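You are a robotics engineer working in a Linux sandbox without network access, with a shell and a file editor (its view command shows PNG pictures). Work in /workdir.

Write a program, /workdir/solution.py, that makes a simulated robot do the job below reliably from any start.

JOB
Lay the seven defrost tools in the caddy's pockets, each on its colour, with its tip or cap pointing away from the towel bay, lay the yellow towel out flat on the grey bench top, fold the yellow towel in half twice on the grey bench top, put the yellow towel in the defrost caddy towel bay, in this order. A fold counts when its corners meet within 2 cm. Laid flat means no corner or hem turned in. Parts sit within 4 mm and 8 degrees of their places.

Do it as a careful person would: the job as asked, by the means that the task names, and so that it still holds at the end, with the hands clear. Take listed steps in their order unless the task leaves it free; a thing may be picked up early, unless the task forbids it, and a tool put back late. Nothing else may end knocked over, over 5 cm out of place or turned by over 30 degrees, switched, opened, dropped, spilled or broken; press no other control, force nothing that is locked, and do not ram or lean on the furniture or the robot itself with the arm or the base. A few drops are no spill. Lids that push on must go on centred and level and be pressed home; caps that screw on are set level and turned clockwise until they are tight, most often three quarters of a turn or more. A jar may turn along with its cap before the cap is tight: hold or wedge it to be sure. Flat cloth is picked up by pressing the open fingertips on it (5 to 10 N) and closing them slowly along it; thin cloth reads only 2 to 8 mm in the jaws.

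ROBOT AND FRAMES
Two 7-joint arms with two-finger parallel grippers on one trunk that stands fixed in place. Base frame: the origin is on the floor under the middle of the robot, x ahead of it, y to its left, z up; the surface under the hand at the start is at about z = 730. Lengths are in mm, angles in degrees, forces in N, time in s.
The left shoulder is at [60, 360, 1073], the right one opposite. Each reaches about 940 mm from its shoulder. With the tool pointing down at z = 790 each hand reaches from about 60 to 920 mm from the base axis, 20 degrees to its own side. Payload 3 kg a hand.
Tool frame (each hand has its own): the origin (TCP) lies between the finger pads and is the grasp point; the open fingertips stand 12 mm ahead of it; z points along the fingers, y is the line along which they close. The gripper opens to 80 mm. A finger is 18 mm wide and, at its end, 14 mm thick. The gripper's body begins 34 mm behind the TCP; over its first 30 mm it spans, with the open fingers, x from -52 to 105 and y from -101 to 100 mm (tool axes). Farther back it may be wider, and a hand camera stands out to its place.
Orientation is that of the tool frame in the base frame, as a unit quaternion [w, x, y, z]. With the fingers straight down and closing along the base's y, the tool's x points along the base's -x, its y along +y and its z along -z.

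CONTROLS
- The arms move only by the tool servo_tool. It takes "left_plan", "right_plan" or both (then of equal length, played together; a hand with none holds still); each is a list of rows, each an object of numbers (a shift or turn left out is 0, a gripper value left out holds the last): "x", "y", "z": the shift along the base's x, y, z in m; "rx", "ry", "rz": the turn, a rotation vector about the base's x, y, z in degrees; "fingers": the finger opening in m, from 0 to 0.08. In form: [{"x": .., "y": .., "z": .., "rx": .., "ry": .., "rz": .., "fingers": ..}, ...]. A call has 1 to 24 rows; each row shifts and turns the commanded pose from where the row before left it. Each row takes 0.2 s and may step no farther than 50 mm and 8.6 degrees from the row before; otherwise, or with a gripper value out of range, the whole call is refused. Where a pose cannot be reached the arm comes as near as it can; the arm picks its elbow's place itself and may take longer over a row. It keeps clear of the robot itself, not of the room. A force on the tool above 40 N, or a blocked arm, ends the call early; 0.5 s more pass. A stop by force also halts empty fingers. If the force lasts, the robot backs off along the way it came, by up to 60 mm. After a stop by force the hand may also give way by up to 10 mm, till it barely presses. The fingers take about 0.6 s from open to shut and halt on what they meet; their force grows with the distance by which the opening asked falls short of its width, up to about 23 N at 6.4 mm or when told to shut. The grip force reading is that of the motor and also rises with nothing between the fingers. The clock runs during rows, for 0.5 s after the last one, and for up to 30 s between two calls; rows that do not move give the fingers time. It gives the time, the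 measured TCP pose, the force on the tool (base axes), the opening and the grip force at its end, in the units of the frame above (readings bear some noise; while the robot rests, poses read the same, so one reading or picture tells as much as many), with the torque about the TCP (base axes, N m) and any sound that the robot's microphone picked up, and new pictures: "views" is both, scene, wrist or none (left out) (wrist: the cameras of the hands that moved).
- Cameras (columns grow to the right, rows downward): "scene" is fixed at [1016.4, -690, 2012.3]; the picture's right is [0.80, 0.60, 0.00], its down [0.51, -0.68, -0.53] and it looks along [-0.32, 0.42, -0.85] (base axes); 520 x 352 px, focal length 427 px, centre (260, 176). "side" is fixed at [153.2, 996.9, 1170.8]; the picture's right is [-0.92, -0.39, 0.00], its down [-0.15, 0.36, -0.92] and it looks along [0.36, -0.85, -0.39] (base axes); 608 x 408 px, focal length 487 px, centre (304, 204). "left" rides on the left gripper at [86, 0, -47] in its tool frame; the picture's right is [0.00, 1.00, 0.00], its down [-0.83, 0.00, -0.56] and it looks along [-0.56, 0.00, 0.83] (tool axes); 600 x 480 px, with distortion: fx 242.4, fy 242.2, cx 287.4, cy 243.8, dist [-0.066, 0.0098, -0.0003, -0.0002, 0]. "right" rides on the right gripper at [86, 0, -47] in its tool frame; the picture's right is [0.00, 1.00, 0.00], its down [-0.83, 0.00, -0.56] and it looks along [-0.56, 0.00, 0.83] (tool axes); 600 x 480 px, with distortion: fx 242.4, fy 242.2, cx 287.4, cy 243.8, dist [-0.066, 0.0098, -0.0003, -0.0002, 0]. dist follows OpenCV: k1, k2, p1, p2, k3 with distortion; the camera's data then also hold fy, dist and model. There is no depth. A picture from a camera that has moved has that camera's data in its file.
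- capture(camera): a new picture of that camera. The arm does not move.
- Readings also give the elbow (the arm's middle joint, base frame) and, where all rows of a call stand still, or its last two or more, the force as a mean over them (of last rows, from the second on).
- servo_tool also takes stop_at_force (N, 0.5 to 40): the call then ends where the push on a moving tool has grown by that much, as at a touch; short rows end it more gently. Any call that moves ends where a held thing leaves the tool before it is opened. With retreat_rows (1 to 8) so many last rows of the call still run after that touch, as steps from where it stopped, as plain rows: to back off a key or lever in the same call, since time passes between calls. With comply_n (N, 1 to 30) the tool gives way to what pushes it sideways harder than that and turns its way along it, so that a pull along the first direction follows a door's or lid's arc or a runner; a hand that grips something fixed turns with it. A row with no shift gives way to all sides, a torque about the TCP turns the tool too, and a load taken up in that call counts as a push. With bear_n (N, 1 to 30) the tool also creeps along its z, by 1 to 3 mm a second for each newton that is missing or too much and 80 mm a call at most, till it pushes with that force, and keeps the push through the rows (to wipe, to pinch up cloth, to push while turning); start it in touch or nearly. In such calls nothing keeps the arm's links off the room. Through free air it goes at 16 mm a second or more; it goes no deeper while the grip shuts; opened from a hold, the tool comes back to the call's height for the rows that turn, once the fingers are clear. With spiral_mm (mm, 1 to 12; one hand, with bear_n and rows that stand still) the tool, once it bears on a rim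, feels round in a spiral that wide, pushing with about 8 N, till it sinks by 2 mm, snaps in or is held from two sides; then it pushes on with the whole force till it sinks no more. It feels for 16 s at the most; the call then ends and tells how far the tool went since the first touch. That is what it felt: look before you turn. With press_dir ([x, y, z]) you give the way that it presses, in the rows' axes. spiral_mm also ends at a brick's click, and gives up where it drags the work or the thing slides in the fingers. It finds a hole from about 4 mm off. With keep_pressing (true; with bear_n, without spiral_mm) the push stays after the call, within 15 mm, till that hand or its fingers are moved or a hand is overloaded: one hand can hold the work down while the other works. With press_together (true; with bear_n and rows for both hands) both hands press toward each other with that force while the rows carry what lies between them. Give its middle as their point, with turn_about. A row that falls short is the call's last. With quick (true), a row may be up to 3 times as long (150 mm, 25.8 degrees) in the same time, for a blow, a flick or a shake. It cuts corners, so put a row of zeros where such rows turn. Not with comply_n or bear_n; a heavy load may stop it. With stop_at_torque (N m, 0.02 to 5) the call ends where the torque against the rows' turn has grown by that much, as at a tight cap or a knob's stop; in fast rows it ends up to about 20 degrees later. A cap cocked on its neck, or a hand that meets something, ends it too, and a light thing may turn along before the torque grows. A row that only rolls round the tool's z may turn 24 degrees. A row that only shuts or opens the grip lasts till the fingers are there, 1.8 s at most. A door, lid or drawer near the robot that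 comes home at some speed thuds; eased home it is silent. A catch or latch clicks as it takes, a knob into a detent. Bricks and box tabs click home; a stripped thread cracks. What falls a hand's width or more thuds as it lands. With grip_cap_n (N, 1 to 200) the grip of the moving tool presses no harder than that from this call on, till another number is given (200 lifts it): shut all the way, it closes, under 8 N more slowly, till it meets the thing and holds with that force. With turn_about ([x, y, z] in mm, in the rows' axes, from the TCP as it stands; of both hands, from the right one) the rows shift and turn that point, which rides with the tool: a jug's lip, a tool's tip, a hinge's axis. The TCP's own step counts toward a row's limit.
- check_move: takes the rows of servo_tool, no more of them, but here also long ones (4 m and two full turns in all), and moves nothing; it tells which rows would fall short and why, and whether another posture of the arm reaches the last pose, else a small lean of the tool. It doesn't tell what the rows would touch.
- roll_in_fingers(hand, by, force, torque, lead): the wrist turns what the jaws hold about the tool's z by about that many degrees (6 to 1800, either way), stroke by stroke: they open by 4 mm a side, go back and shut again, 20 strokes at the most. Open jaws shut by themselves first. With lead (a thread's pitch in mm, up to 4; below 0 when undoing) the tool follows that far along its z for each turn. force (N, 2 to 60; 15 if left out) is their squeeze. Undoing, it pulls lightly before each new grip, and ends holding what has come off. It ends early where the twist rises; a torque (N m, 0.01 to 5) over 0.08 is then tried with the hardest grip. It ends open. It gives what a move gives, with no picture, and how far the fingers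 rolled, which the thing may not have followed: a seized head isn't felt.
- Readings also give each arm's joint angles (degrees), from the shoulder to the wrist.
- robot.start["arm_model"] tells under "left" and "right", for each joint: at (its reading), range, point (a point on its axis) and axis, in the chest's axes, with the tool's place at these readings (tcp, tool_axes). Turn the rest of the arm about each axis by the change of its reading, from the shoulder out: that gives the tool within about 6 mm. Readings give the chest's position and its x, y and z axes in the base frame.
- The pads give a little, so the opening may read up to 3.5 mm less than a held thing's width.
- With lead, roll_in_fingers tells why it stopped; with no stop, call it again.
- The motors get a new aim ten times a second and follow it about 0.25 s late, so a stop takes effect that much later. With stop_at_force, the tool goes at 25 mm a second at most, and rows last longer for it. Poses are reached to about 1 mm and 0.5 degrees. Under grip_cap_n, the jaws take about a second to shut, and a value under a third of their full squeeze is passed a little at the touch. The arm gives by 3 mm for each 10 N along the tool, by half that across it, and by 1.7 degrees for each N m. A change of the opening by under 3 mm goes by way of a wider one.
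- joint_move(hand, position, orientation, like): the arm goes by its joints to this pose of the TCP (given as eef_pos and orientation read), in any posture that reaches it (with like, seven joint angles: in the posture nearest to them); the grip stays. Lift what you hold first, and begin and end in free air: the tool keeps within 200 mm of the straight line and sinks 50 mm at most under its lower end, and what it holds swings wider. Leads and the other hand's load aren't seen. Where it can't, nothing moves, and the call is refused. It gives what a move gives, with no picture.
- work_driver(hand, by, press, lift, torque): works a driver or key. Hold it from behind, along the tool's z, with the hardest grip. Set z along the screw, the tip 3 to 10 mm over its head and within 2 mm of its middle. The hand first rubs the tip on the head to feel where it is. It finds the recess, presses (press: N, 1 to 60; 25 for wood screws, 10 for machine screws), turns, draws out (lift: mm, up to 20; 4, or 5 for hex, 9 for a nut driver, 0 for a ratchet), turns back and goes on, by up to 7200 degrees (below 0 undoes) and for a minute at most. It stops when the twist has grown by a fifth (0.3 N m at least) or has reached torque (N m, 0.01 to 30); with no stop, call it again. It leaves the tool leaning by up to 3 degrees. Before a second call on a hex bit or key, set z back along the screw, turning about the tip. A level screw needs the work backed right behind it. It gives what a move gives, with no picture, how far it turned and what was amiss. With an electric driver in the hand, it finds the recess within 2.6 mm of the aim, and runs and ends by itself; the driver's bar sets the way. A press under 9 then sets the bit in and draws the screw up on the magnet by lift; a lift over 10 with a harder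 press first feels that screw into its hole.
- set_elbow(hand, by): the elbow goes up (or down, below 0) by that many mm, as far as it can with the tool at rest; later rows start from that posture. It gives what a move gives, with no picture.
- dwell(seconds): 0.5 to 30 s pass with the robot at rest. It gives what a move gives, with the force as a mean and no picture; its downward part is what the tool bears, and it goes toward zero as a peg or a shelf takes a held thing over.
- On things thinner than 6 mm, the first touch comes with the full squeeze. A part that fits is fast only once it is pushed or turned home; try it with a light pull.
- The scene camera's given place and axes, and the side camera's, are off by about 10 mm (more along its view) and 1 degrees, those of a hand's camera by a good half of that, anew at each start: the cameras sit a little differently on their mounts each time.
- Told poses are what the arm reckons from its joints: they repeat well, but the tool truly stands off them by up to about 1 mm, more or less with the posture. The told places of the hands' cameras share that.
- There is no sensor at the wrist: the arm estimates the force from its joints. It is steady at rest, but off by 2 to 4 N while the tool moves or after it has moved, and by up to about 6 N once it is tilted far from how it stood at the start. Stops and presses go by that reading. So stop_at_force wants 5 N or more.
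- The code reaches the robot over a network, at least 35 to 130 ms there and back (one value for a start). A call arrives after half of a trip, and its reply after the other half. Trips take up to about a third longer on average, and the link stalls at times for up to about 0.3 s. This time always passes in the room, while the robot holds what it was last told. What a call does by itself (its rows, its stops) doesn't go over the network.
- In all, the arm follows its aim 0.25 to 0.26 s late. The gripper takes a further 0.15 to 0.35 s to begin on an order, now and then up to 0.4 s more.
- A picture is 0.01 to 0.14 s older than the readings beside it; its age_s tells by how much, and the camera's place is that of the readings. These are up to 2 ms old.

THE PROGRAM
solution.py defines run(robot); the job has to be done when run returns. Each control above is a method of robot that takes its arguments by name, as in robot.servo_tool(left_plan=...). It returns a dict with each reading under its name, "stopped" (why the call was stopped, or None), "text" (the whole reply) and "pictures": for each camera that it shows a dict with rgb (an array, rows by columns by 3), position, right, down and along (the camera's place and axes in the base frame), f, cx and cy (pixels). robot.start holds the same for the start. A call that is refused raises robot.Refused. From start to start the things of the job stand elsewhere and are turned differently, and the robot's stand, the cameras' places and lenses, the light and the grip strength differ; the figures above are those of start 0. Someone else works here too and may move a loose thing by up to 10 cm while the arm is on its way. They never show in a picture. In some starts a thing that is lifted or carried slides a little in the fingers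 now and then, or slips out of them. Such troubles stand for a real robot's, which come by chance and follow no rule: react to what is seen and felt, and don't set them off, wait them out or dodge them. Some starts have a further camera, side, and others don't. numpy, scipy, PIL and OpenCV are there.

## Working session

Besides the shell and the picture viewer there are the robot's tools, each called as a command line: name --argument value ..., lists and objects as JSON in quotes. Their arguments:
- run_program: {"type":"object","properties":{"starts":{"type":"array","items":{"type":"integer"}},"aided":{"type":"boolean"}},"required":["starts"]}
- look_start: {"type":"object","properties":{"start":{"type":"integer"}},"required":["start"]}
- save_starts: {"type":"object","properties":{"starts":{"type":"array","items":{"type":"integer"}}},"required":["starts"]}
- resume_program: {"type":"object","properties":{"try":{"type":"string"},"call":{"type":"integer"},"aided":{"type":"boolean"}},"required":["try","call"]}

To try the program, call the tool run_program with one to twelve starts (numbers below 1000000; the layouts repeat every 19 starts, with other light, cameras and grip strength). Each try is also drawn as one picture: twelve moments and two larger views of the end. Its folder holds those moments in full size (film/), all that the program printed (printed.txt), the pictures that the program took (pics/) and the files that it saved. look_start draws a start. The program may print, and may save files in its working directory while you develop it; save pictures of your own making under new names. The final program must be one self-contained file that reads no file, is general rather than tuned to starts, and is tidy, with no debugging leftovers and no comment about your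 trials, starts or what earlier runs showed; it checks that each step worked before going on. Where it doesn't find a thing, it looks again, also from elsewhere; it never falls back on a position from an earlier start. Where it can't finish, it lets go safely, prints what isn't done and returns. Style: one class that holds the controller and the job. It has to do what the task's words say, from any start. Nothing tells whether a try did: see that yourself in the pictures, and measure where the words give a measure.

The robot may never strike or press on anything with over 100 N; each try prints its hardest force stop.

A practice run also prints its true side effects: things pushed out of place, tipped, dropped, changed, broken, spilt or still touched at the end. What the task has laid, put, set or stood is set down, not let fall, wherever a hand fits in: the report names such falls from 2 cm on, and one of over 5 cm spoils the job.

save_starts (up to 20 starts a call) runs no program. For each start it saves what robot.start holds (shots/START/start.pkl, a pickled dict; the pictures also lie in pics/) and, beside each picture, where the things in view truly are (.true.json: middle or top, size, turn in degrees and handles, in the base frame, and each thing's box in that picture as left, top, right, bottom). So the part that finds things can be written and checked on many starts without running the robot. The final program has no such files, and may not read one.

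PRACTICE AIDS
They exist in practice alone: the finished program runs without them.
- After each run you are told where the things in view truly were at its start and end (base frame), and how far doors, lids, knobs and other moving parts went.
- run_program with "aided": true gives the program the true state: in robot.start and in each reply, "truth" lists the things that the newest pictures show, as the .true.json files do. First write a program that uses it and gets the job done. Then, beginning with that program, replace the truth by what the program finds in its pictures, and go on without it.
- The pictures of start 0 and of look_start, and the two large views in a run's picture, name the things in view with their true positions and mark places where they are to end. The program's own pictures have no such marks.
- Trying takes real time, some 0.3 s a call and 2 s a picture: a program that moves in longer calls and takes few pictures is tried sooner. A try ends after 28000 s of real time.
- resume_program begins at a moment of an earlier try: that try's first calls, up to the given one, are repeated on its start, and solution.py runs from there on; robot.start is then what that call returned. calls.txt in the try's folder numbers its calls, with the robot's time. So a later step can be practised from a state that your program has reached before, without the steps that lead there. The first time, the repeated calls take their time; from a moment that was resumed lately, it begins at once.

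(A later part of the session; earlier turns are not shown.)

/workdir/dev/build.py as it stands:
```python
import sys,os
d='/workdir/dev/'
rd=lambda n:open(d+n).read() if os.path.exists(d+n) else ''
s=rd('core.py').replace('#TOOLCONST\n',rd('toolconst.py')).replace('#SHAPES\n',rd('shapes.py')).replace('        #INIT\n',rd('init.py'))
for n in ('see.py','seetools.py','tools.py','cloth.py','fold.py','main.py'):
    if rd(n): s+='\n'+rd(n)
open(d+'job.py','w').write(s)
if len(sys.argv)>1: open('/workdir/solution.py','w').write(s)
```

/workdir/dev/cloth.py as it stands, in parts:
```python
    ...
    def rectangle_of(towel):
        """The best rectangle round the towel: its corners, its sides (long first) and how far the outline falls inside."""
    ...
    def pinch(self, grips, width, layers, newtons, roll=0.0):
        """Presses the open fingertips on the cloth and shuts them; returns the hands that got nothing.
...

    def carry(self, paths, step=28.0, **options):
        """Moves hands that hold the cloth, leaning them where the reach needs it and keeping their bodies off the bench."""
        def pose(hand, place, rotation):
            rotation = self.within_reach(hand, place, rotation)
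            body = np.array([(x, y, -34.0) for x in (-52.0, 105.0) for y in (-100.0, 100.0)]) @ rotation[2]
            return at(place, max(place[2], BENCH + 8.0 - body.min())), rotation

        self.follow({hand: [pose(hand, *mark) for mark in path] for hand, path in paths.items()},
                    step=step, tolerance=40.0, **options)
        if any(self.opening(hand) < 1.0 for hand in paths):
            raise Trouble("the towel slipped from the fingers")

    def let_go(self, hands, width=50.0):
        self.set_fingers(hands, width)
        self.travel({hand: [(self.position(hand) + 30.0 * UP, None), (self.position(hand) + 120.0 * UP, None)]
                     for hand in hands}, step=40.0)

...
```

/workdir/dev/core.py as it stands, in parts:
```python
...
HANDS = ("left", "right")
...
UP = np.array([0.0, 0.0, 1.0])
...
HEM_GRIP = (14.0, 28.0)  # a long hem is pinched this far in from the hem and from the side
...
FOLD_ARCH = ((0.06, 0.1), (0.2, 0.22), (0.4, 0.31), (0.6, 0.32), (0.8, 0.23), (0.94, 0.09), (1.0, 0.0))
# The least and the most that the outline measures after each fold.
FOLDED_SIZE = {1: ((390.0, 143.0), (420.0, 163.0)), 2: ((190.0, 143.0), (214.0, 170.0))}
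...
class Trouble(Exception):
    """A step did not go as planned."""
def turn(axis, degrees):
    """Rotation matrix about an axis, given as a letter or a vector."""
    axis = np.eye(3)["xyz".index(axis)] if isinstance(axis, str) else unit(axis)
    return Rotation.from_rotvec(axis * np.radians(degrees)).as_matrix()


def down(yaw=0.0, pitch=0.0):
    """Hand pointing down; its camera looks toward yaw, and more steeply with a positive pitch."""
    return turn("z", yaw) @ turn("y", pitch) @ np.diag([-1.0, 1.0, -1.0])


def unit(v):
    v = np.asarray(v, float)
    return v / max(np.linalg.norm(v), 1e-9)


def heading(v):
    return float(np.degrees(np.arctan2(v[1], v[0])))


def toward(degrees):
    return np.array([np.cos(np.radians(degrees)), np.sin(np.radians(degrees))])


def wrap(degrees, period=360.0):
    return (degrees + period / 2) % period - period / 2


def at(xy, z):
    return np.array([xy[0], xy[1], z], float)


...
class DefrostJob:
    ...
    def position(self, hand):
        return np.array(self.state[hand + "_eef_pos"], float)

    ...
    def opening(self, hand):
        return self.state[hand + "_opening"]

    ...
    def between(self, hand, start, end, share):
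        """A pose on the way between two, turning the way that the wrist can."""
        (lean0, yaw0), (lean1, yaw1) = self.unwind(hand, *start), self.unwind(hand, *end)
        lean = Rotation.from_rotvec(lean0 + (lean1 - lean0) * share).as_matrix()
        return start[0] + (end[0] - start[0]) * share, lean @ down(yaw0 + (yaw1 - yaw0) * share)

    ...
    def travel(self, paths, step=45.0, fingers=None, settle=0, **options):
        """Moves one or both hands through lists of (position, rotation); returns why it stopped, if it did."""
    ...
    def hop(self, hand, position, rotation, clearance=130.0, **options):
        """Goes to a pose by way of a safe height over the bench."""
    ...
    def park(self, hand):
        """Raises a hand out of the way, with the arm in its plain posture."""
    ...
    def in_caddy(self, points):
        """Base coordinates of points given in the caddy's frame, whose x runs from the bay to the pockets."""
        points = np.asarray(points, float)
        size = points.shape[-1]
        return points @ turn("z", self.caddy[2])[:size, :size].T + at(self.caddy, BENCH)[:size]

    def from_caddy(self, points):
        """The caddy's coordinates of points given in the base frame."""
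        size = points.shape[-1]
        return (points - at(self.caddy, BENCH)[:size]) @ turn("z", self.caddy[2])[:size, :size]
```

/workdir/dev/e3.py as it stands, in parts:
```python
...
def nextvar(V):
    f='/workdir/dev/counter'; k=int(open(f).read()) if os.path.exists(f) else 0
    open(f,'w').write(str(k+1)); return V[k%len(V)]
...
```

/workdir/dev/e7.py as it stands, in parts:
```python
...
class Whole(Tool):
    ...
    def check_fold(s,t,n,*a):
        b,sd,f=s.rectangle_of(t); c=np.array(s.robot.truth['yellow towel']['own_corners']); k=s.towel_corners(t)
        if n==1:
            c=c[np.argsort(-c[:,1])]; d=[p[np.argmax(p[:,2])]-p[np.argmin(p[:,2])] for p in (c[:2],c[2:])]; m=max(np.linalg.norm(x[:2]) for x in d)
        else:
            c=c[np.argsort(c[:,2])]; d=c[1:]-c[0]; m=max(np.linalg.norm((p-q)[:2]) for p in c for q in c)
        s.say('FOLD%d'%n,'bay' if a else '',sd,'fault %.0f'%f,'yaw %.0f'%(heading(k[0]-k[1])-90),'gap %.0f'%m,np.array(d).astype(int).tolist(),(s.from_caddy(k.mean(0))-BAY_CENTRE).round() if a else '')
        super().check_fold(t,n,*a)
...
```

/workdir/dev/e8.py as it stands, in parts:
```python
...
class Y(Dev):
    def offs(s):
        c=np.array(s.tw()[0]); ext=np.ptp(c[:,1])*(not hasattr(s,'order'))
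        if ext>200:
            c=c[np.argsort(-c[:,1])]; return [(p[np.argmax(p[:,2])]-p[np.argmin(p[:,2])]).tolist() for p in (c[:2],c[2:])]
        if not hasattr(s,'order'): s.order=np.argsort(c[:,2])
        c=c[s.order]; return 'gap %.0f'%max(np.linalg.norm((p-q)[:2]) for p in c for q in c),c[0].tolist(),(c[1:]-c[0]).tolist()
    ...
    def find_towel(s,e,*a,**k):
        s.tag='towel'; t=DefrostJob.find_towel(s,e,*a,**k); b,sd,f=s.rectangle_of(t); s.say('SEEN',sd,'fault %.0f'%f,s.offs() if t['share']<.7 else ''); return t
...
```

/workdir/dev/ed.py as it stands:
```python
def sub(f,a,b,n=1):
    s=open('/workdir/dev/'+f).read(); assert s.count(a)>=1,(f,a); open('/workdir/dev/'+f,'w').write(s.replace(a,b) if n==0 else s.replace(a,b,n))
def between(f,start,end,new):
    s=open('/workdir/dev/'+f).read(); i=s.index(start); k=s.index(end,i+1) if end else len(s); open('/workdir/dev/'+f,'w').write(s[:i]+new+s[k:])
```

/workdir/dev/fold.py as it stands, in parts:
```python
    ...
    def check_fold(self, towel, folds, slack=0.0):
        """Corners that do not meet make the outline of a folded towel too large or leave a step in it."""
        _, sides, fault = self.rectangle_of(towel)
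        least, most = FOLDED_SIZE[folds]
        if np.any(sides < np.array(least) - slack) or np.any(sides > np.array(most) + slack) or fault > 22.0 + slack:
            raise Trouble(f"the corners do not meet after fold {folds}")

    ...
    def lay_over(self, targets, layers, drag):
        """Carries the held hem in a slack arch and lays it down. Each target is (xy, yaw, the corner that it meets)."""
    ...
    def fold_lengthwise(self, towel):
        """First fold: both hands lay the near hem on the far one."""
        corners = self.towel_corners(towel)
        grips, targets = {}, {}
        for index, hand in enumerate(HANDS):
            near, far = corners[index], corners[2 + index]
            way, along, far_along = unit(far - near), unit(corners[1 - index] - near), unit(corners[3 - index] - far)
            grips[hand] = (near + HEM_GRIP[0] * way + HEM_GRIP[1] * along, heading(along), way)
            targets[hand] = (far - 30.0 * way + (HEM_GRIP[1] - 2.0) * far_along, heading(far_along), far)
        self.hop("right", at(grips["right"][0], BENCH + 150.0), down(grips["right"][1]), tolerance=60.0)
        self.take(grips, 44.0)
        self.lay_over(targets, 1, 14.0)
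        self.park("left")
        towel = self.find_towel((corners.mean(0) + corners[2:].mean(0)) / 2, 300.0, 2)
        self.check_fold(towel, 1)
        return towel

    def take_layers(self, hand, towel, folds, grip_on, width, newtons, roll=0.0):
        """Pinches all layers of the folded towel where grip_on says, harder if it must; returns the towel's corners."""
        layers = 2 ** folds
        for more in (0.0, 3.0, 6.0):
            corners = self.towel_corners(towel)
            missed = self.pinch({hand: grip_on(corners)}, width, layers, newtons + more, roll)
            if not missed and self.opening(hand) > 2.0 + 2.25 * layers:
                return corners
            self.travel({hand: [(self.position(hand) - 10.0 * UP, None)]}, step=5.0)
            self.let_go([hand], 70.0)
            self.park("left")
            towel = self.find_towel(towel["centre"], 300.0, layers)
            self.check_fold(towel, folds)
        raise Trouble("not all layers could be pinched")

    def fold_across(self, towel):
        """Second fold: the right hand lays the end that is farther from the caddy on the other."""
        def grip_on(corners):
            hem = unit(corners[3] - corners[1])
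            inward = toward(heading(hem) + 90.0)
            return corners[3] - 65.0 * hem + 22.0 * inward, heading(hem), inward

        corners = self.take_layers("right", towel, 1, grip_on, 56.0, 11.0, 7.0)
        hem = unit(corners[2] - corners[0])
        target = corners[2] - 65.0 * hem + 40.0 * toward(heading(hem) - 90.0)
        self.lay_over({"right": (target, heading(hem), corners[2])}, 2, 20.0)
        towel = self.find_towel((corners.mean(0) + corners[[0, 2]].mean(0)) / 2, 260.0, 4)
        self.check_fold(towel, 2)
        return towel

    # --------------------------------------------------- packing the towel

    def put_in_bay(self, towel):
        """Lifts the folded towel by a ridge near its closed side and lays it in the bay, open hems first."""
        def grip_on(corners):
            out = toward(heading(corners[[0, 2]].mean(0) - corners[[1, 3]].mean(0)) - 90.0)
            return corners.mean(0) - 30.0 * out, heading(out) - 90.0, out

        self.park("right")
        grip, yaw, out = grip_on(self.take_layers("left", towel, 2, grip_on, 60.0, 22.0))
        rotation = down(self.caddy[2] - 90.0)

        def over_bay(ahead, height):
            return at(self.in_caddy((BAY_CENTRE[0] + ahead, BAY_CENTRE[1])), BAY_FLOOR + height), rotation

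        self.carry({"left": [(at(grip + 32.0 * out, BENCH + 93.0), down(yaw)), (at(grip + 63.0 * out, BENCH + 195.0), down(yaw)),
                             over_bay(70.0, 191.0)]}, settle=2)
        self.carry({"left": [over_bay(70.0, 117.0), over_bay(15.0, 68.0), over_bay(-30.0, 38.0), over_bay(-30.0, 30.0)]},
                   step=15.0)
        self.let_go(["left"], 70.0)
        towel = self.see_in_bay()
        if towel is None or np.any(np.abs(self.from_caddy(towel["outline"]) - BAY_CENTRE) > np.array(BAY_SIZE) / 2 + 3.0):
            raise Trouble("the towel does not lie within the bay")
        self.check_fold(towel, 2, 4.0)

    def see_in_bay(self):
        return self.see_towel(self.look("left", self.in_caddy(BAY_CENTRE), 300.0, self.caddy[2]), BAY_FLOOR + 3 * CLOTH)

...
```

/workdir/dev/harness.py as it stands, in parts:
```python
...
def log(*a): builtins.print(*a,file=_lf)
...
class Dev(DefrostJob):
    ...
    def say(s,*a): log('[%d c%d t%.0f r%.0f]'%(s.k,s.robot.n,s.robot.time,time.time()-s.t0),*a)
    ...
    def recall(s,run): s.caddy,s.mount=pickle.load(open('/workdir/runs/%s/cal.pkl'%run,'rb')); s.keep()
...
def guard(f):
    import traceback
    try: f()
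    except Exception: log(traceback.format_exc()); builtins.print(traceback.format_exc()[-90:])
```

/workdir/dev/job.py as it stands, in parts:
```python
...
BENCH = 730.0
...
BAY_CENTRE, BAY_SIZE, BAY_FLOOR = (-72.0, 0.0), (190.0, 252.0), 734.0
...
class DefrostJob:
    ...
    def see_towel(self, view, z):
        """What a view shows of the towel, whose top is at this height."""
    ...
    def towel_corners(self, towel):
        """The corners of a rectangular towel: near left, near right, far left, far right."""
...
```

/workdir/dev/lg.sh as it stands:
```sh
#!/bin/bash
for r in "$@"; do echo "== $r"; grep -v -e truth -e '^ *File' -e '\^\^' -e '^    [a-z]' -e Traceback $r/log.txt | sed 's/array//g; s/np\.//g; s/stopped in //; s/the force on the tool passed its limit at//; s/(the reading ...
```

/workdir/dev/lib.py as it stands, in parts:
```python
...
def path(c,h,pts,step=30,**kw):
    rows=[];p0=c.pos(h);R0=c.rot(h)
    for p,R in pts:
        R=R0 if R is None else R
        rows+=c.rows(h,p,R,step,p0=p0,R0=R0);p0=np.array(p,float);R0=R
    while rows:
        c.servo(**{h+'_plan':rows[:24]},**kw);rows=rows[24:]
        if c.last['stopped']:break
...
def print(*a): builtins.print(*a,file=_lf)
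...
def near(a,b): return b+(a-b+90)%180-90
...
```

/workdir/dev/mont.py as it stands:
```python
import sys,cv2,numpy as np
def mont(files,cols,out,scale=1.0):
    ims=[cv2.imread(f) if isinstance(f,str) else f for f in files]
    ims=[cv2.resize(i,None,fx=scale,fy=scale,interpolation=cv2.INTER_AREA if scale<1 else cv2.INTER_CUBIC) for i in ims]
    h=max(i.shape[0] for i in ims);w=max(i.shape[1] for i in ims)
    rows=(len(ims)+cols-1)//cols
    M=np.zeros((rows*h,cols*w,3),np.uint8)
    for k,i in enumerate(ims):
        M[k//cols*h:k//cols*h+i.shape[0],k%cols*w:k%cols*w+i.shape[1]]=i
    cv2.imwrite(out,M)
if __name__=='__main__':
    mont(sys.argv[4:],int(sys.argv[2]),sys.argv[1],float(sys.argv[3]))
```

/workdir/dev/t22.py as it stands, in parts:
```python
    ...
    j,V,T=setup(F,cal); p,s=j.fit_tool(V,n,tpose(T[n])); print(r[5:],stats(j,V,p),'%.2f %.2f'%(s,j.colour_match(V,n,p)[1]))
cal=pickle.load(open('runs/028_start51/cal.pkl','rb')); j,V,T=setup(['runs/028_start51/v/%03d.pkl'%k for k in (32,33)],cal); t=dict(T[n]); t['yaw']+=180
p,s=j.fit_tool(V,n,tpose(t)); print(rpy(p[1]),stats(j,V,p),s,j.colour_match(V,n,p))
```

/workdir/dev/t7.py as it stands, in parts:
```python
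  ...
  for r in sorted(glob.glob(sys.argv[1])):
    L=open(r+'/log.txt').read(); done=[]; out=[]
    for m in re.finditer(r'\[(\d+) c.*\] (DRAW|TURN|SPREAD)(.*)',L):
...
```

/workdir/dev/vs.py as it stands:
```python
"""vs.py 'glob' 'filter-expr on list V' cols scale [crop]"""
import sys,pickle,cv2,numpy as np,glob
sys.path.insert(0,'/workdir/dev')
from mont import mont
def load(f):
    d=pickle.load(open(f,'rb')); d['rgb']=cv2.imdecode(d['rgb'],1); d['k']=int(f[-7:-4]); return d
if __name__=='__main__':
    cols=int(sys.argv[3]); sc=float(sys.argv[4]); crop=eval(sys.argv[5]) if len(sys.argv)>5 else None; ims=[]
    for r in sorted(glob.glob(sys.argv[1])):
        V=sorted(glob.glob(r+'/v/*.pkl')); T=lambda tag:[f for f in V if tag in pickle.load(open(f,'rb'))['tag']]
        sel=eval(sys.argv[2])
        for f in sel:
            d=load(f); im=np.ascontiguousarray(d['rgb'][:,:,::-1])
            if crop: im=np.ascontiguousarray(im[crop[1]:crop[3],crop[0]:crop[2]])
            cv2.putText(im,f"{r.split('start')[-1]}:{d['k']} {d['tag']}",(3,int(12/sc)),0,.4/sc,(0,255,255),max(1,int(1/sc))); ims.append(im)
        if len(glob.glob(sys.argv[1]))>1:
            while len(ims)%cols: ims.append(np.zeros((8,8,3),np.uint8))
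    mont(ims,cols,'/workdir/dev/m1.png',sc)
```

resume_program --try "042_start81" --call 135 --aided true

```text
start 81: the program ran to its end; ended at 299 s after 5 calls; force stops 0; side effects: none; picture: runs/049_start81/film.png
truly, at the start (base frame, mm): frost scraper middle [600.0, 390.0, 748.0], turned -163.0 degrees; seal brush middle [340.0, 407.0, 750.0], turned -41.0 degrees; de-icer spray middle [425.0, 493.0, 748.0], turned 3.0 degrees; drain bung middle [658.0, 543.0, 741.0], turned 93.0 degrees; door wedge middle [497.0, 380.0, 750.0], turned -17.0 degrees; probe thermometer middle [676.0, 413.0, 748.0], turned 1.0 degrees; seal wax stick middle [542.0, 564.0, 740.0], turned -69.0 degrees; yellow towel middle [633.0, -341.0, 757.0], its own corners [[545.0, -287.0, 736.0], [641.0, -359.0, 733.0], [712.0, -449.0, 733.0], [561.0, -300.0, 748.0]], 21% lying open; grey bench top top [725.0, -275.0, 730.0], turned -90.0 degrees; defrost caddy towel bay top [463.0, 170.0, 734.0], turned -90.0 degrees; defrost caddy middle [535.0, 170.0, 742.0], turned -90.0 degrees; tool board middle [533.0, 411.0, 734.0], turned -89.0 degrees; leaflet middle [862.0, 194.0, 863.0], turned -96.0 degrees
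truly, at the end (base frame, mm): frost scraper middle [600.0, 390.0, 748.0], turned -163.0 degrees; seal brush middle [340.0, 407.0, 750.0], turned -41.0 degrees; de-icer spray middle [425.0, 493.0, 748.0], turned 3.0 degrees; drain bung middle [658.0, 543.0, 741.0], turned 93.0 degrees; door wedge middle [497.0, 380.0, 750.0], turned -17.0 degrees; probe thermometer middle [676.0, 413.0, 748.0], turned 1.0 degrees; seal wax stick middle [542.0, 564.0, 740.0], turned -69.0 degrees; yellow towel middle [557.0, -182.0, 742.0], its own corners [[621.0, -82.0, 747.0], [634.0, -103.0, 733.0], [629.0, -93.0, 738.0], [624.0, -74.0, 740.0]], 27% lying open; grey bench top top [725.0, -275.0, 730.0], turned -90.0 degrees; defrost caddy towel bay top [463.0, 170.0, 734.0], turned -90.0 degrees; tool board middle [533.0, 411.0, 734.0], turned -89.0 degrees; defrost caddy middle [535.0, 170.0, 742.0], turned -90.0 degrees; leaflet middle [862.0, 194.0, 863.0], turned -96.0 degrees
```

resume_program --try "042_start81" --call 135 --aided true

```text
start 81: the program ran to its end; ended at 351 s after 25 calls; force stops 0; side effects: none; picture: runs/050_start81/film.png
truly, at the start (base frame, mm): frost scraper middle [600.0, 390.0, 748.0], turned -163.0 degrees; seal brush middle [340.0, 407.0, 750.0], turned -41.0 degrees; de-icer spray middle [425.0, 493.0, 748.0], turned 3.0 degrees; drain bung middle [658.0, 543.0, 741.0], turned 93.0 degrees; door wedge middle [497.0, 380.0, 750.0], turned -17.0 degrees; probe thermometer middle [676.0, 413.0, 748.0], turned 1.0 degrees; seal wax stick middle [542.0, 564.0, 740.0], turned -69.0 degrees; yellow towel middle [633.0, -341.0, 757.0], its own corners [[545.0, -287.0, 736.0], [641.0, -359.0, 733.0], [712.0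, -449.0, 733.0], [561.0, -300.0, 748.0]], 21% lying open; grey bench top top [725.0, -275.0, 730.0], turned -90.0 degrees; defrost caddy towel bay top [463.0, 170.0, 734.0], turned -90.0 degrees; defrost caddy middle [535.0, 170.0, 742.0], turned -90.0 degrees; tool board middle [533.0, 411.0, 734.0], turned -89.0 degrees; leaflet middle [862.0, 194.0, 863.0], turned -96.0 degrees
truly, at the end (base frame, mm): frost scraper middle [600.0, 390.0, 748.0], turned -163.0 degrees; seal brush middle [340.0, 407.0, 750.0], turned -41.0 degrees; de-icer spray middle [425.0, 493.0, 748.0], turned 3.0 degrees; drain bung middle [658.0, 543.0, 741.0], turned 93.0 degrees; door wedge middle [497.0, 380.0, 750.0], turned -17.0 degrees; probe thermometer middle [676.0, 413.0, 748.0], turned 1.0 degrees; seal wax stick middle [542.0, 564.0, 740.0], turned -69.0 degrees; yellow towel middle [467.0, 172.0, 749.0], its own corners [[519.0, 275.0, 750.0], [539.0, 252.0, 737.0], [526.0, 264.0, 740.0], [517.0, 277.0, 743.0]], 26% lying open; grey bench top top [725.0, -275.0, 730.0], turned -90.0 degrees; defrost caddy towel bay top [463.0, 170.0, 734.0], turned -90.0 degrees; defrost caddy middle [535.0, 170.0, 742.0], turned -90.0 degrees; tool board middle [533.0, 411.0, 734.0], turned -89.0 degrees; leaflet middle [862.0, 194.0, 863.0], turned -96.0 degrees
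```

```bash
cd /workdir; W=220 dev/lg.sh runs/049_* runs/050_* | grep -v -e straighten; python3 dev/vs.py 'runs/0[45][90]_start81' "V[:4]" 4 0.7
```

```text
== runs/049_start81
CODE j.presnap=True; j.rel=None; j.let_go(["right"],70.); j.rel=None; t=j.find_towel((560.,-170.),260.,4); 
[0 c0 t0 r0] force [([-1.9, -3.8, 3.7])]
[1 c1 t0 r1] SNAP prerelease ('gap 80', [633, -74, 733], [[-4, 10, 6], [-35, -64, 34], [-21, -57, 35]])
[2 c5 t0 r13] SEEN [208.9 156.2] fault 9 ('gap 31', [634, -103, 733], [[-5, 10, 5], [-13, 21, 14], [-10, 29, 7]])
== runs/050_start81
CODE j.presnap=True; j.rel=[(26,0),(26,3),(46,5),(70,6),(70,0)]; j.let_go(["right"],70.); j.rel=None; t=j.find_towel((560.,-170.),260.,4); j.tr3(t,cy=12.,gy=63.,gx=-36.,w=60.,n=23.,marks=((112,123),(52,70),(0,37)),up=197
[0 c0 t0 r0] force [([-1.9, -3.8, 3.7])]
[1 c1 t0 r1] SNAP prerelease ('gap 80', [633, -74, 733], [[-4, 10, 6], [-35, -64, 34], [-21, -57, 34]])
[2 c5 t0 r12] SEEN [208. 156.5] fault 10 ('gap 31', [633, -81, 733], [[-5, 10, 5], [-14, 22, 14], [-10, 29, 7]])
[2 c14 t320 r56] pinch [] [('left', ([519. , -87. , 756.2]), -88, 17.0, 28.7), ('right', ([ 522.4, -211. , 758.4]), 92, 13.3, 27.4)]
[2 c16 t329 r92] at [448. 246.7 784.7] [452.2 120.2 787.3]
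[2 c16 t329 r92] force [([ 0.8, -5.8, -0.3]), ([0.1, 3.2, 0. ])]
[3 c17 t0 r94] SNAP prerelease ('gap 33', [540, 252, 737], [[-14, 12, 3], [-17, 20, 12], [-22, 25, 7]])
[4 c25 t0 r123] LANDED [211.8 160.8] fault 26 yaw 1 [1.2 6.8] ('gap 33', [539, 252, 737], [[-13, 12, 3], [-20, 23, 13], [-22, 25, 6]])
```

View /workdir/dev/m1.png

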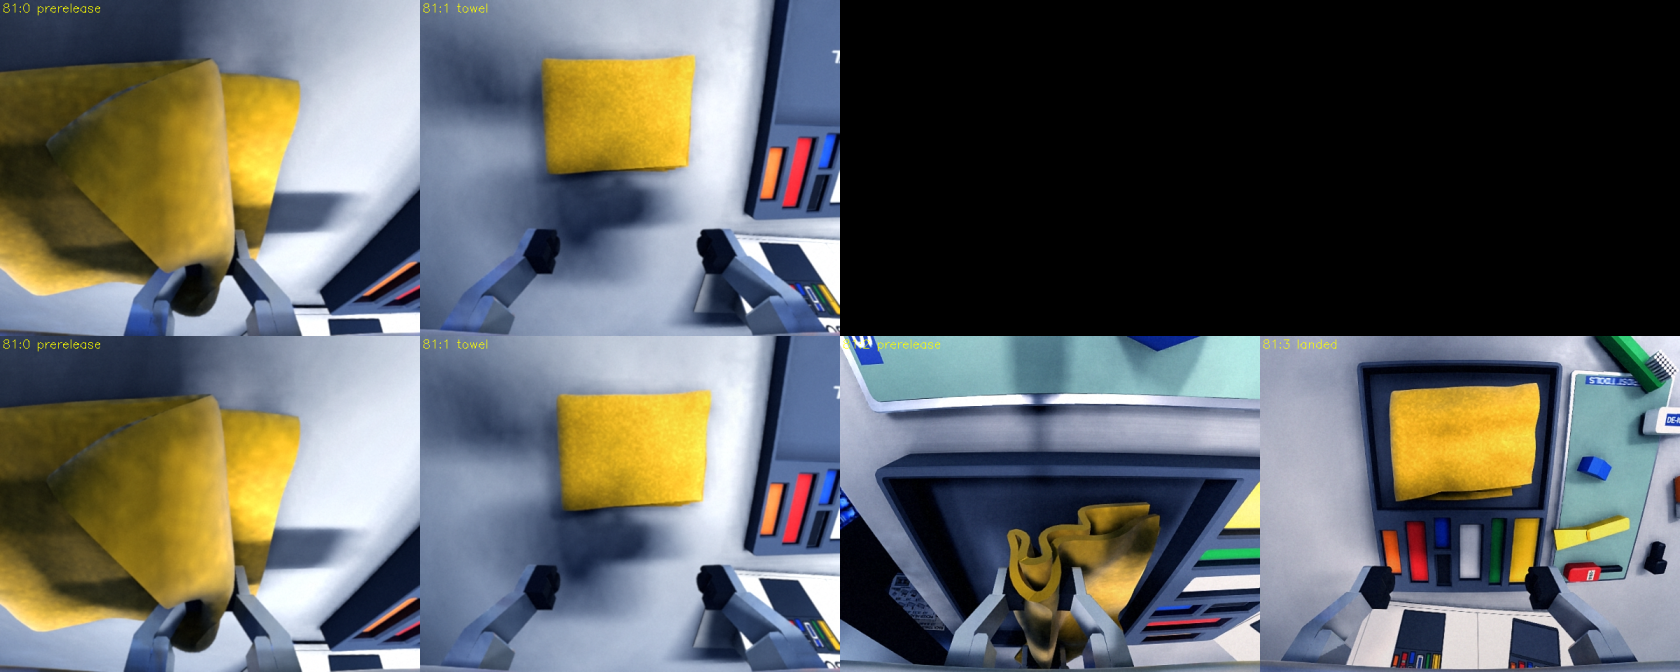

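```bash
cd /workdir; cat > dev/t26.py <<'E'
import sys,glob,re,pickle,numpy as np
sys.path.insert(0,'/workdir/dev')
from job import *
from vs import load
np.set_printoptions(precision=0,suppress=True,linewidth=200)
class R: start={}
for r in sorted(glob.glob('/workdir/runs/042_*')):
    L=open(r+'/log.txt').read().split('\n')
    for i,l in enumerate(L):
        if 'SEEN' in l and 'gap' not in l and i+4<len(L) and "pinch" in L[i+1] and 'shift right' in L[i+2]:
            k=int(l[1:].split()[0])-1; v=load(r+'/v/%03d.pkl'%k); j=DefrostJob(R); j.caddy=v['caddy']; j.mount[v['hand']]=v['mount']
            t=j.see_towel(v,BENCH+8); c=j.towel_corners(t); tr=np.array([x for x in v['truth'] if x['name']=='yellow towel'][0]['own_corners'])
            tr=tr[np.argsort(tr[:,1])]; rt=tr[:2][np.argsort(tr[:2,2])]; lt=tr[2:][np.argsort(tr[2:,2])]
            p=re.search(r"array\(\[(.*?)\]\), (-?\d+), ([\d.]+)",L[i+1]); P=np.array(eval('['+p.group(1)+']'))
            sh=re.search(r"\] \[(.*?)\] \[\[",L[i+2]); sh=np.array(sh.group(1).split(),float) if sh else np.zeros(2)
            fin=[x for x in L[i+3:i+7] if 'SEEN' in x][0]; g=eval(fin[fin.index("('gap"):]); sd=re.search(r'SEEN \[(.*?)\]',fin).group(1)
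            o=t['outline']; near=o[np.abs(o[:,0]-P[0])<8]; edge=near[:,1].min()
            print(r[-2:],k,'seen-FR',c[3]-rt[0,:2],'NR-FR',(rt[1]-rt[0]),'pinch-seen %.0f -edge %.0f -FR %.0f'%(P[1]-c[3][1],P[1]-edge,P[1]-rt[0,1]),'op',p.group(3),'sh',sh,g[0],[x[:2] for x in g[2]],sd)
E
python3 dev/t26.py; python3 dev/vs.py 'runs/042_start8[12]' "T('shift')[2::3]" 2 0.7
```

```text
76 21 seen-FR [1. 2.] NR-FR [-10.   7.   6.] pinch-seen 25 -edge 21 -FR 27 op 7.3 sh [ 11. -16.] gap 15 [[-2, 6], [-9, 12], [-3, -1]] 205.6 151.4
77 25 seen-FR [4. 4.] NR-FR [ 1. 10. 15.] pinch-seen 20 -edge 20 -FR 24 op 7.3 sh [  9. -20.] gap 11 [[0, 6], [-5, 10], [-7, 0]] 205.9 149.2
77 41 seen-FR [3. 2.] NR-FR [ 2. 12.  2.] pinch-seen 21 -edge 18 -FR 24 op 9.2 sh [  8. -21.] gap 14 [[-1, 7], [-4, 13], [-5, 2]] 205.1 151.4
78 19 seen-FR [4. 4.] NR-FR [3. 6. 7.] pinch-seen 23 -edge 22 -FR 27 op 8.8 sh [ 10. -19.] gap 10 [[2, 2], [2, 8], [0, -2]] 202. 149.
78 40 seen-FR [21. 20.] NR-FR [21. 18.  5.] pinch-seen 17 -edge 37 -FR 37 op 10.3 sh [ 10. -13.] gap 34 [[-2, 31], [-3, 7], [-19, 28]] 209.7 153.5
79 26 seen-FR [0. 3.] NR-FR [1. 8. 6.] pinch-seen 22 -edge 23 -FR 25 op 8.6 sh [ 10. -18.] gap 29 [[5, 1], [2, 29], [4, 18]] 207. 153.
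80 22 seen-FR [-0.  1.] NR-FR [ 2. 10.  8.] pinch-seen 22 -edge 19 -FR 23 op 12.8 sh [  8. -14.] gap 7 [[2, 7], [1, 7], [0, 2]] 199.4 151.6
80 41 seen-FR [-6.  3.] NR-FR [ 6. 12.  5.] pinch-seen 24 -edge 20 -FR 26 op 9.6 sh [0. 0.] gap 10 [[4, 4], [-1, 1], [-5, -1]] 200.5 148.6
81 19 seen-FR [9. 9.] NR-FR [ 6. 12. 11.] pinch-seen 21 -edge 28 -FR 30 op 7.8 sh [  8. -21.] gap 30 [[-4, 9], [-10, 28], [-13, 21]] 209.3 156.2
81 40 seen-FR [1. 3.] NR-FR [ 7. 17. 13.] pinch-seen 23 -edge 22 -FR 26 op 6.8 sh [  7. -20.] gap 13 [[-5, 12], [-1, 12], [-6, 11]] 205.5 153. 
82 19 seen-FR [16. 17.] NR-FR [19. 15.  0.] pinch-seen 19 -edge 34 -FR 36 op 9.4 sh [  8. -14.] gap 28 [[4, 3], [6, 27], [-14, 21]] 210.3 152.5
82 41 seen-FR [-6.  1.] NR-FR [-3.  4. 13.] pinch-seen 24 -edge 25 -FR 25 op 9.7 sh [  8. -22.] gap 16 [[2, 0], [6, 11], [10, -5]] 208.3 154.5
83 18 seen-FR [-1. -0.] NR-FR [ 0. 10. 16.] pinch-seen 23 -edge 22 -FR 23 op 9.2 sh [  5. -21.] gap 12 [[-1, 4], [2, 6], [-3, -5]] 204.2 150.5
83 38 seen-FR [1. 4.] NR-FR [ 1. 17. 11.] pinch-seen 20 -edge 19 -FR 23 op 6.8 sh [  6. -18.] gap 11 [[-3, 7], [-4, 8], [-7, 8]] 204.8 155. 
84 22 seen-FR [3. 3.] NR-FR [ 0. 19. 15.] pinch-seen 21 -edge 21 -FR 24 op 6.8 sh [ 10. -15.] gap 13 [[-3, 7], [-3, 9], [-7, 11]] 204.1 152.5
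84 43 seen-FR [6. 2.] NR-FR [ 3. 12. 11.] pinch-seen 22 -edge 22 -FR 24 op 6.7 sh [  8. -18.] gap 13 [[-3, 7], [-8, 10], [-7, 2]] 208. 153.
85 21 seen-FR [-2.  3.] NR-FR [-4. 12. 17.] pinch-seen 22 -edge 21 -FR 24 op 12.9 sh [  9. -16.] gap 40 [[-5, 7], [-40, -5], [-8, -7]] 202.9 153.2
85 42 seen-FR [0. 3.] NR-FR [-1.  8. 17.] pinch-seen 23 -edge 21 -FR 26 op 9.2 sh [  8. -18.] gap 15 [[0, 4], [1, 13], [3, -2]] 204.3 148.7
86 19 seen-FR [4. 2.] NR-FR [3. 7. 7.] pinch-seen 25 -edge 21 -FR 27 op 12.4 sh [ 14. -13.] gap 12 [[3, 8], [5, 11], [2, 3]] 205.8 151.8
86 40 seen-FR [1. 0.] NR-FR [-2.  7. 14.] pinch-seen 22 -edge 22 -FR 22 op 14.0 sh [  7. -16.] gap 10 [[-4, 3], [-7, 7], [-6, -3]] 204.  152.8
87 28 seen-FR [1. 2.] NR-FR [ 7. 18.  8.] pinch-seen 21 -edge 21 -FR 23 op 6.7 sh [  6. -16.] gap 10 [[-3, 5], [4, 9], [-3, 7]] 204.5 153. 
87 45 seen-FR [1. 1.] NR-FR [ 7. 17. 13.] pinch-seen 22 -edge 23 -FR 23 op 7.0 sh [  8. -20.] gap 15 [[-5, 11], [3, 15], [-3, 13]] 209.3 158.4
```

```bash
cd /workdir; python3 - <<'E'
import sys; sys.path.insert(0,'dev')
import cv2,numpy as np
from vs import load
from mont import mont
S=[(79,26),(81,19),(82,19),(78,40),(85,21),(76,21),(77,25),(78,19),(81,40),(82,41),(84,43),(86,19)]
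ims=[]
for s,k in S:
    im=np.ascontiguousarray(load('runs/042_start%d/v/%03d.pkl'%(s,k+1))['rgb'][:,:,::-1]); im=(255*(im/255.)**0.7).astype(np.uint8)
    cv2.putText(im,'%d:%d'%(s,k),(5,25),0,.8,(0,0,255),2); ims.append(im)
mont(ims,4,'dev/m1.png',0.7)
E
```

```text
(no output)
```

View /workdir/dev/m1.png

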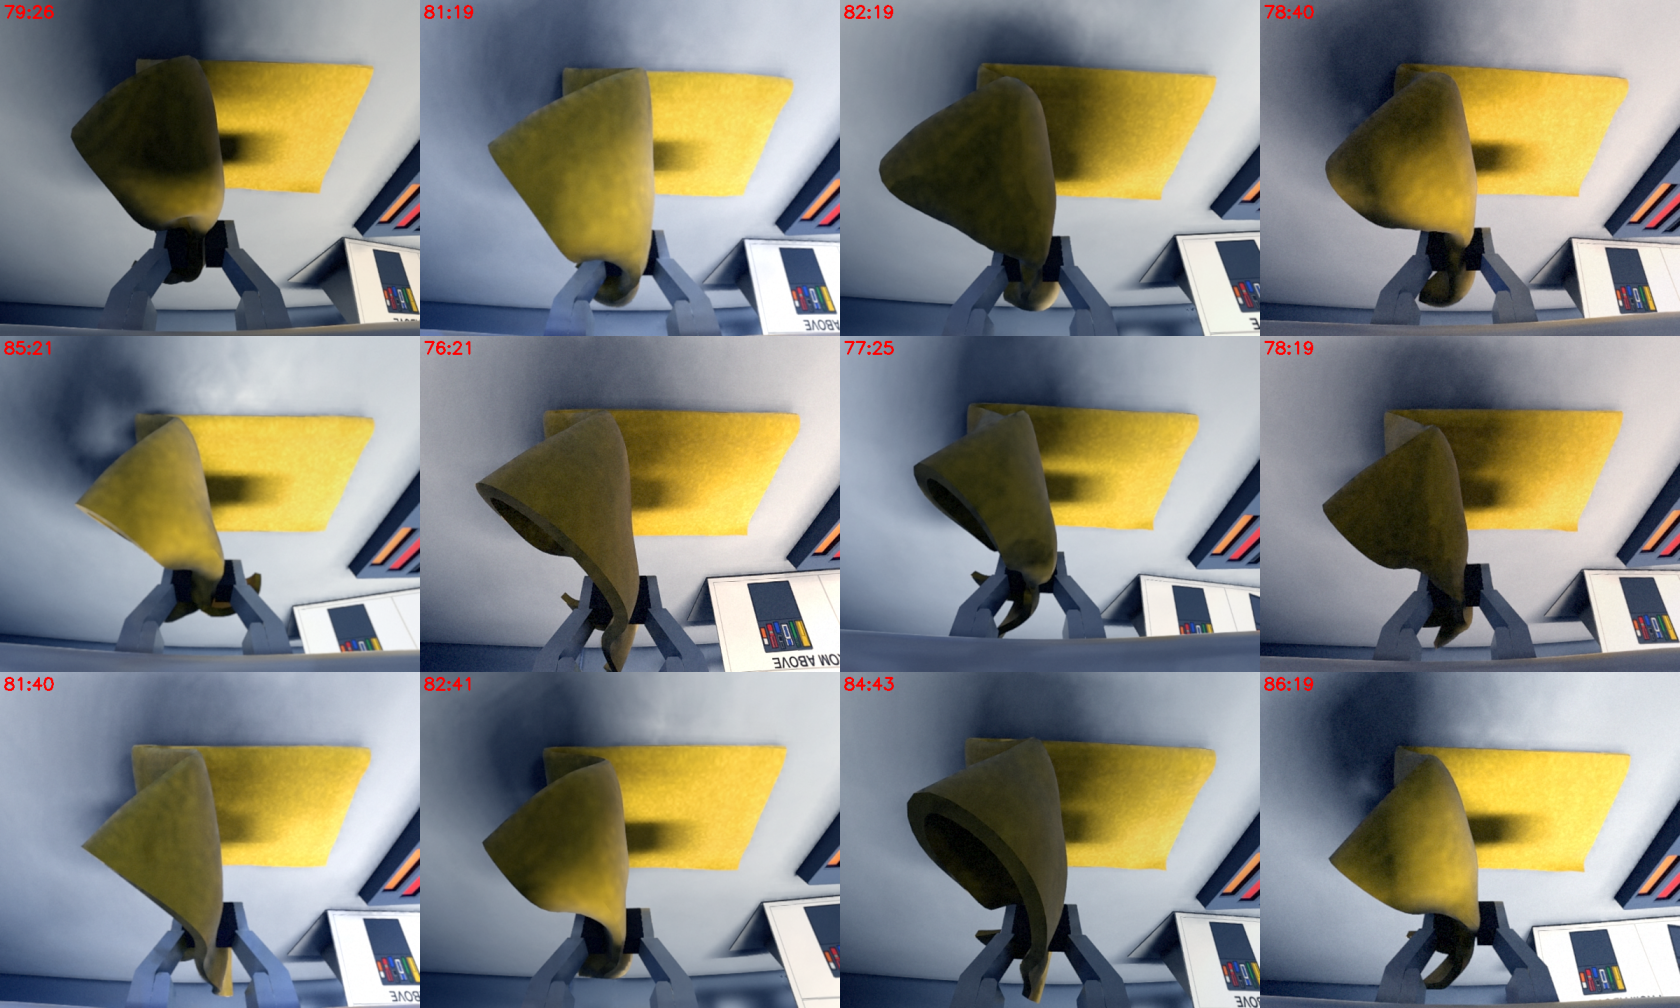

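```bash
cd /workdir; tail -14 runs/050_start81/calls.txt; grep -n -e straighten -e STOP runs/050_start81/log.txt; ls runs/050_start81 runs/050_start81/film; python3 - <<'E'
import sys; sys.path.insert(0,'dev')
import cv2,glob
from mont import mont
F=sorted(glob.glob('runs/050_start81/film/*'))
mont([cv2.imread(f) for f in F][-8:-2],3,'dev/m1.png',0.8)
E
```

```text
147 314.8 s servo_tool
148 318.5 s servo_tool
149 319.6 s servo_tool
150 325.3 s servo_tool
151 328.7 s servo_tool
152 328.8 s capture
153 331.1 s servo_tool
154 333.2 s servo_tool
155 337.4 s servo_tool
156 341.6 s joint_move
157 344.6 s servo_tool
158 348.4 s joint_move
159 350.9 s servo_tool
160 351.0 s capture
9:      straighten right [-2.0, 40.6, 58.9, 109.1, -42.6, 55.4, -12.9] [-37.8, -32.7, 24.5, 152.6, 15.3, 58.6, -25.0]
10:      straighten left [-118.6, 10.2, 132.7, 154.8, -14.2, 32.9, -63.7] [-54.8, -38.6, 40.1, 151.6, 26.9, 62.6, -34.7]
runs/050_start81:
cal.pkl
calls.txt
film
film.png
log.txt
pics
printed.txt
solution.py
v

runs/050_start81/film:
00_291s.png
01_291s.png
02_307s.png
03_307s.png
04_307s.png
05_325s.png
06_325s.png
07_345s.png
08_345s.png
09_345s.png
10_351s.png
11_351s.png
```

View /workdir/dev/m1.png

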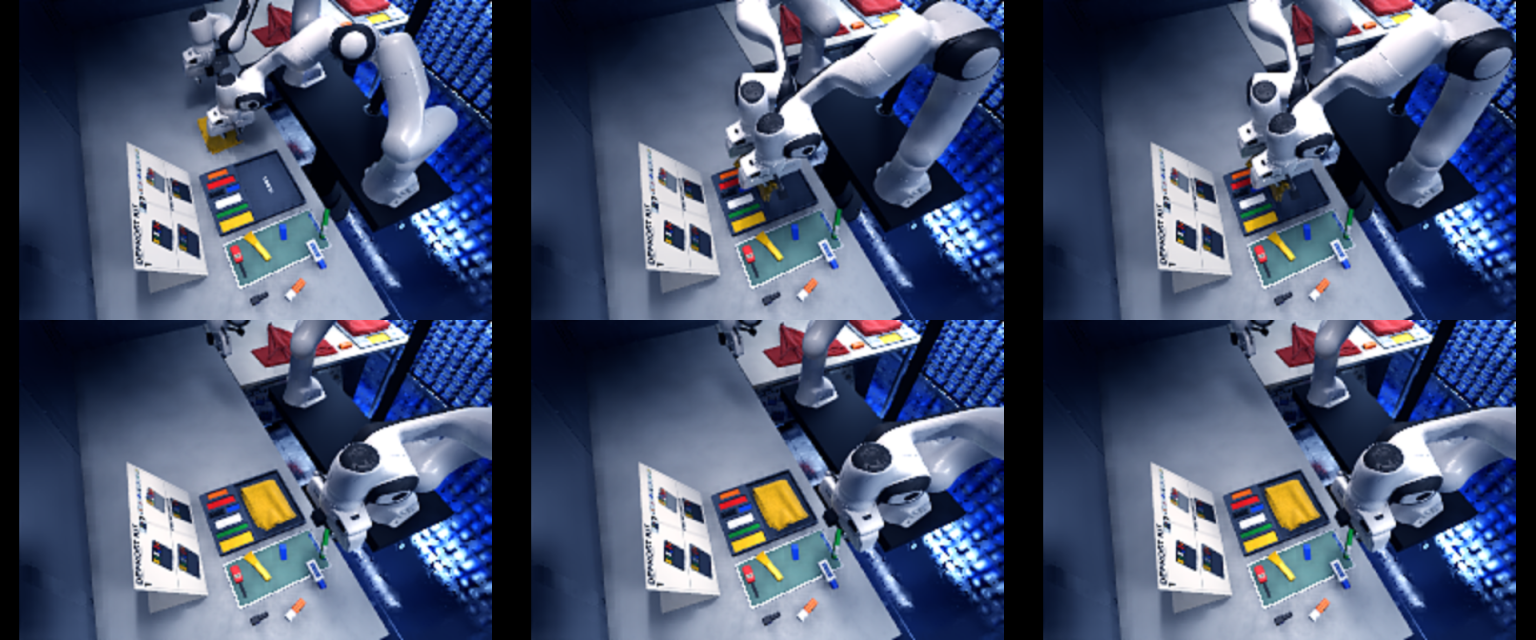

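```bash
cd /workdir; cp dev/fold.py dev/fold_031.py; python3 - <<'E'
import sys; sys.path.insert(0,'dev')
from ed import *
sub('fold.py','''            targets[hand] = (far - 30.0 * way + (HEM_GRIP[1] - 2.0) * far_along, heading(far_along), far)
''','''            stagger = STAGGER * unit(corners[2] - corners[3])
            targets[hand] = (far - 30.0 * way + (HEM_GRIP[1] - 2.0) * far_along + stagger, heading(far_along), far)
''')
between('fold.py','    def take_layers(','    def see_in_bay(','''    def fold_across(self, towel):
        """Second fold: the right hand lays the end that is farther from the caddy on the other."""
        corners = self.towel_corners(towel)
        along = unit(corners[0] + corners[2] - corners[1] - corners[3])
        out = toward(heading(along) - 90.0)
        far_side = np.median(towel["outline"][(towel["outline"] - corners.mean(0)) @ out > 55.0] @ out)
        lane = towel["outline"][np.abs(towel["outline"] @ out - far_side + 65.0) < 9.0] @ along
        grip = (far_side - 65.0) * out + (lane.min() + 20.0) * along
        if self.pinch({"right": (grip, heading(out), along)}, 56.0, 2, 12.0, 7.0) or self.opening("right") < 6.3:
            raise Trouble("not both layers could be pinched")
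        self.lay_over({"right": (corners[2] - 70.0 * out - 39.0 * along, heading(out), corners[2])}, 2, 20.0)
        towel = self.find_towel((corners.mean(0) + corners[[0, 2]].mean(0)) / 2, 260.0, 4)
        self.check_fold(towel, 2)
        return towel

    # --------------------------------------------------- packing the towel

    @staticmethod
    def ridge_pose(hand, middle, yaw, ahead, z):
        """A hand's pose on the ridge of a folded towel with this middle and yaw, leant away from the other hand."""
        side = 1.0 if hand == "left" else -1.0
        place = middle + (RIDGE_GRIP[hand][0] + ahead) * toward(yaw) + RIDGE_GRIP[hand][1] * toward(yaw + 90.0)
        return at(place, z), turn(at(toward(yaw), 0.0), -side * RIDGE_LEAN) @ down(yaw - 90.0 * side)

    def take_folded(self, towel):
        """Both hands pinch all four layers near the closed side, harder if they must; returns the towel's middle and yaw."""
        for newtons in (23.0, 26.0, 29.0):
            box, _, _ = self.rectangle_of(towel)
            middle, yaw = box.mean(0), wrap(heading(box[1] - box[0]), 90.0)
            grips = {hand: (self.ridge_pose(hand, middle, yaw, 0.0, 0.0)[0][:2], yaw + inward, toward(yaw + inward))
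                     for hand, inward in zip(HANDS, (-90.0, 90.0))}
            self.hop("right", at(grips["right"][0] - (0.0, 120.0), BENCH + 170.0), down(grips["right"][1]), tolerance=60.0)
            missed = self.pinch(grips, 60.0, 4, newtons, RIDGE_LEAN)
            if not missed and self.opening("left") > 13.5 and self.opening("right") > 12.5:
                return middle, yaw
            self.travel({hand: [(self.position(hand) - 8.0 * UP, None)] for hand in HANDS}, step=5.0)
            self.let_go(HANDS, 48.0)
            self.park("left")
            towel = self.find_towel(middle, 260.0, 4)
            self.check_fold(towel, 2, 6.0)
        raise Trouble("not all layers could be pinched")

    def put_in_bay(self, towel):
        """Lifts the folded towel and lays it in the bay, open hems first."""
        start, bay = self.take_folded(towel), (self.in_caddy(BAY_CENTRE) + 6.0 * toward(self.caddy[2]), self.caddy[2])
        lift = [(*start, 32.0, BENCH + 93.0), (*start, 63.0, BENCH + 200.0), (*bay, 112.0, BAY_FLOOR + 197.0)]
        landing = [(*bay, ahead, BAY_FLOOR + up) for ahead, up in ((112.0, 123.0), (52.0, 70.0), (0.0, 37.0), (0.0, 29.0))]
        self.carry({hand: [self.ridge_pose(hand, *mark) for mark in lift] for hand in HANDS}, settle=2)
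        self.carry({hand: [self.ridge_pose(hand, *mark) for mark in landing] for hand in HANDS}, step=15.0, tolerance=8.0)
        self.let_go(HANDS, 48.0)
        self.park("right")
        towel = self.see_in_bay()
        if towel is None or np.any(np.abs(self.from_caddy(towel["outline"]) - BAY_CENTRE) > np.array(BAY_SIZE) / 2 + 3.0):
            raise Trouble("the towel does not lie within the bay")
        self.check_fold(towel, 2, 12.0)

''')
sub('cloth.py','def carry(self, paths, step=28.0, **options):','def carry(self, paths, step=28.0, tolerance=40.0, **options):')
sub('cloth.py','step=step, tolerance=40.0, **options)','step=step, tolerance=tolerance, **options)')
sub('core.py','# The least and the most that the outline','''STAGGER = 9.0  # the upper half is laid this far to the left, since the second fold shifts it against the lower
RIDGE_GRIP, RIDGE_LEAN = {"left": (-36.0, 74.0), "right": (-36.0, -52.0)}, 8.0  # from the folded towel's middle
# The least and the most that the outline''')
E
python3 dev/build.py
cat > dev/e11.py <<'E'
from e8 import *
class V(Y):
    def carry(s,paths,**k):
        try: super().carry(paths,**k)
        finally:
            s.say('  carried',[(s.position(h),paths[h][-1][0],s.state[h+'_joint angles']) for h in paths]); log(s.state['text'][:700])
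    def see_in_bay(s):
        s.tag='bay'; t=super().see_in_bay(); b,sd,f=s.rectangle_of(t); s.say('LANDED',sd,'fault %.0f'%f,s.from_caddy(b.mean(0))-BAY_CENTRE,s.offs()); return t
def go(robot,code,run='017_start18'):
    j=V(robot); j.recall(run); code=nextvar(code) if isinstance(code,list) else code; log('CODE',code)
    guard(lambda:exec(code,{'j':j,'np':np}))
E
dev/sol.sh e11 "go(robot,'j.let_go([\"right\"],70.); t=j.find_towel((560.,-170.),260.,4); j.put_in_bay(t)','042_start81')"
```

```text
(no output)
```

resume_program --try "042_start81" --call 135 --aided true

```text
start 81: the program ran to its end; ended at 349 s after 23 calls; force stops 0; side effects: none; picture: runs/051_start81/film.png
truly, at the start (base frame, mm): frost scraper middle [600.0, 390.0, 748.0], turned -163.0 degrees; seal brush middle [340.0, 407.0, 750.0], turned -41.0 degrees; de-icer spray middle [425.0, 493.0, 748.0], turned 3.0 degrees; drain bung middle [658.0, 543.0, 741.0], turned 93.0 degrees; door wedge middle [497.0, 380.0, 750.0], turned -17.0 degrees; probe thermometer middle [676.0, 413.0, 748.0], turned 1.0 degrees; seal wax stick middle [542.0, 564.0, 740.0], turned -69.0 degrees; yellow towel middle [633.0, -341.0, 757.0], its own corners [[545.0, -287.0, 736.0], [641.0, -359.0, 733.0], [712.0, -449.0, 733.0], [561.0, -300.0, 748.0]], 21% lying open; grey bench top top [725.0, -275.0, 730.0], turned -90.0 degrees; defrost caddy towel bay top [463.0, 170.0, 734.0], turned -90.0 degrees; defrost caddy middle [535.0, 170.0, 742.0], turned -90.0 degrees; tool board middle [533.0, 411.0, 734.0], turned -89.0 degrees; leaflet middle [862.0, 194.0, 863.0], turned -96.0 degrees
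truly, at the end (base frame, mm): frost scraper middle [600.0, 390.0, 748.0], turned -163.0 degrees; seal brush middle [340.0, 407.0, 750.0], turned -41.0 degrees; de-icer spray middle [425.0, 493.0, 748.0], turned 3.0 degrees; drain bung middle [658.0, 543.0, 741.0], turned 93.0 degrees; door wedge middle [497.0, 380.0, 750.0], turned -17.0 degrees; probe thermometer middle [676.0, 413.0, 748.0], turned 1.0 degrees; seal wax stick middle [542.0, 564.0, 740.0], turned -69.0 degrees; yellow towel middle [459.0, 172.0, 749.0], its own corners [[524.0, 271.0, 746.0], [526.0, 247.0, 737.0], [519.0, 261.0, 738.0], [516.0, 275.0, 739.0]], 25% lying open; grey bench top top [725.0, -275.0, 730.0], turned -90.0 degrees; defrost caddy towel bay top [463.0, 170.0, 734.0], turned -90.0 degrees; defrost caddy middle [535.0, 170.0, 742.0], turned -90.0 degrees; tool board middle [533.0, 411.0, 734.0], turned -89.0 degrees; leaflet middle [862.0, 194.0, 863.0], turned -96.0 degrees
```

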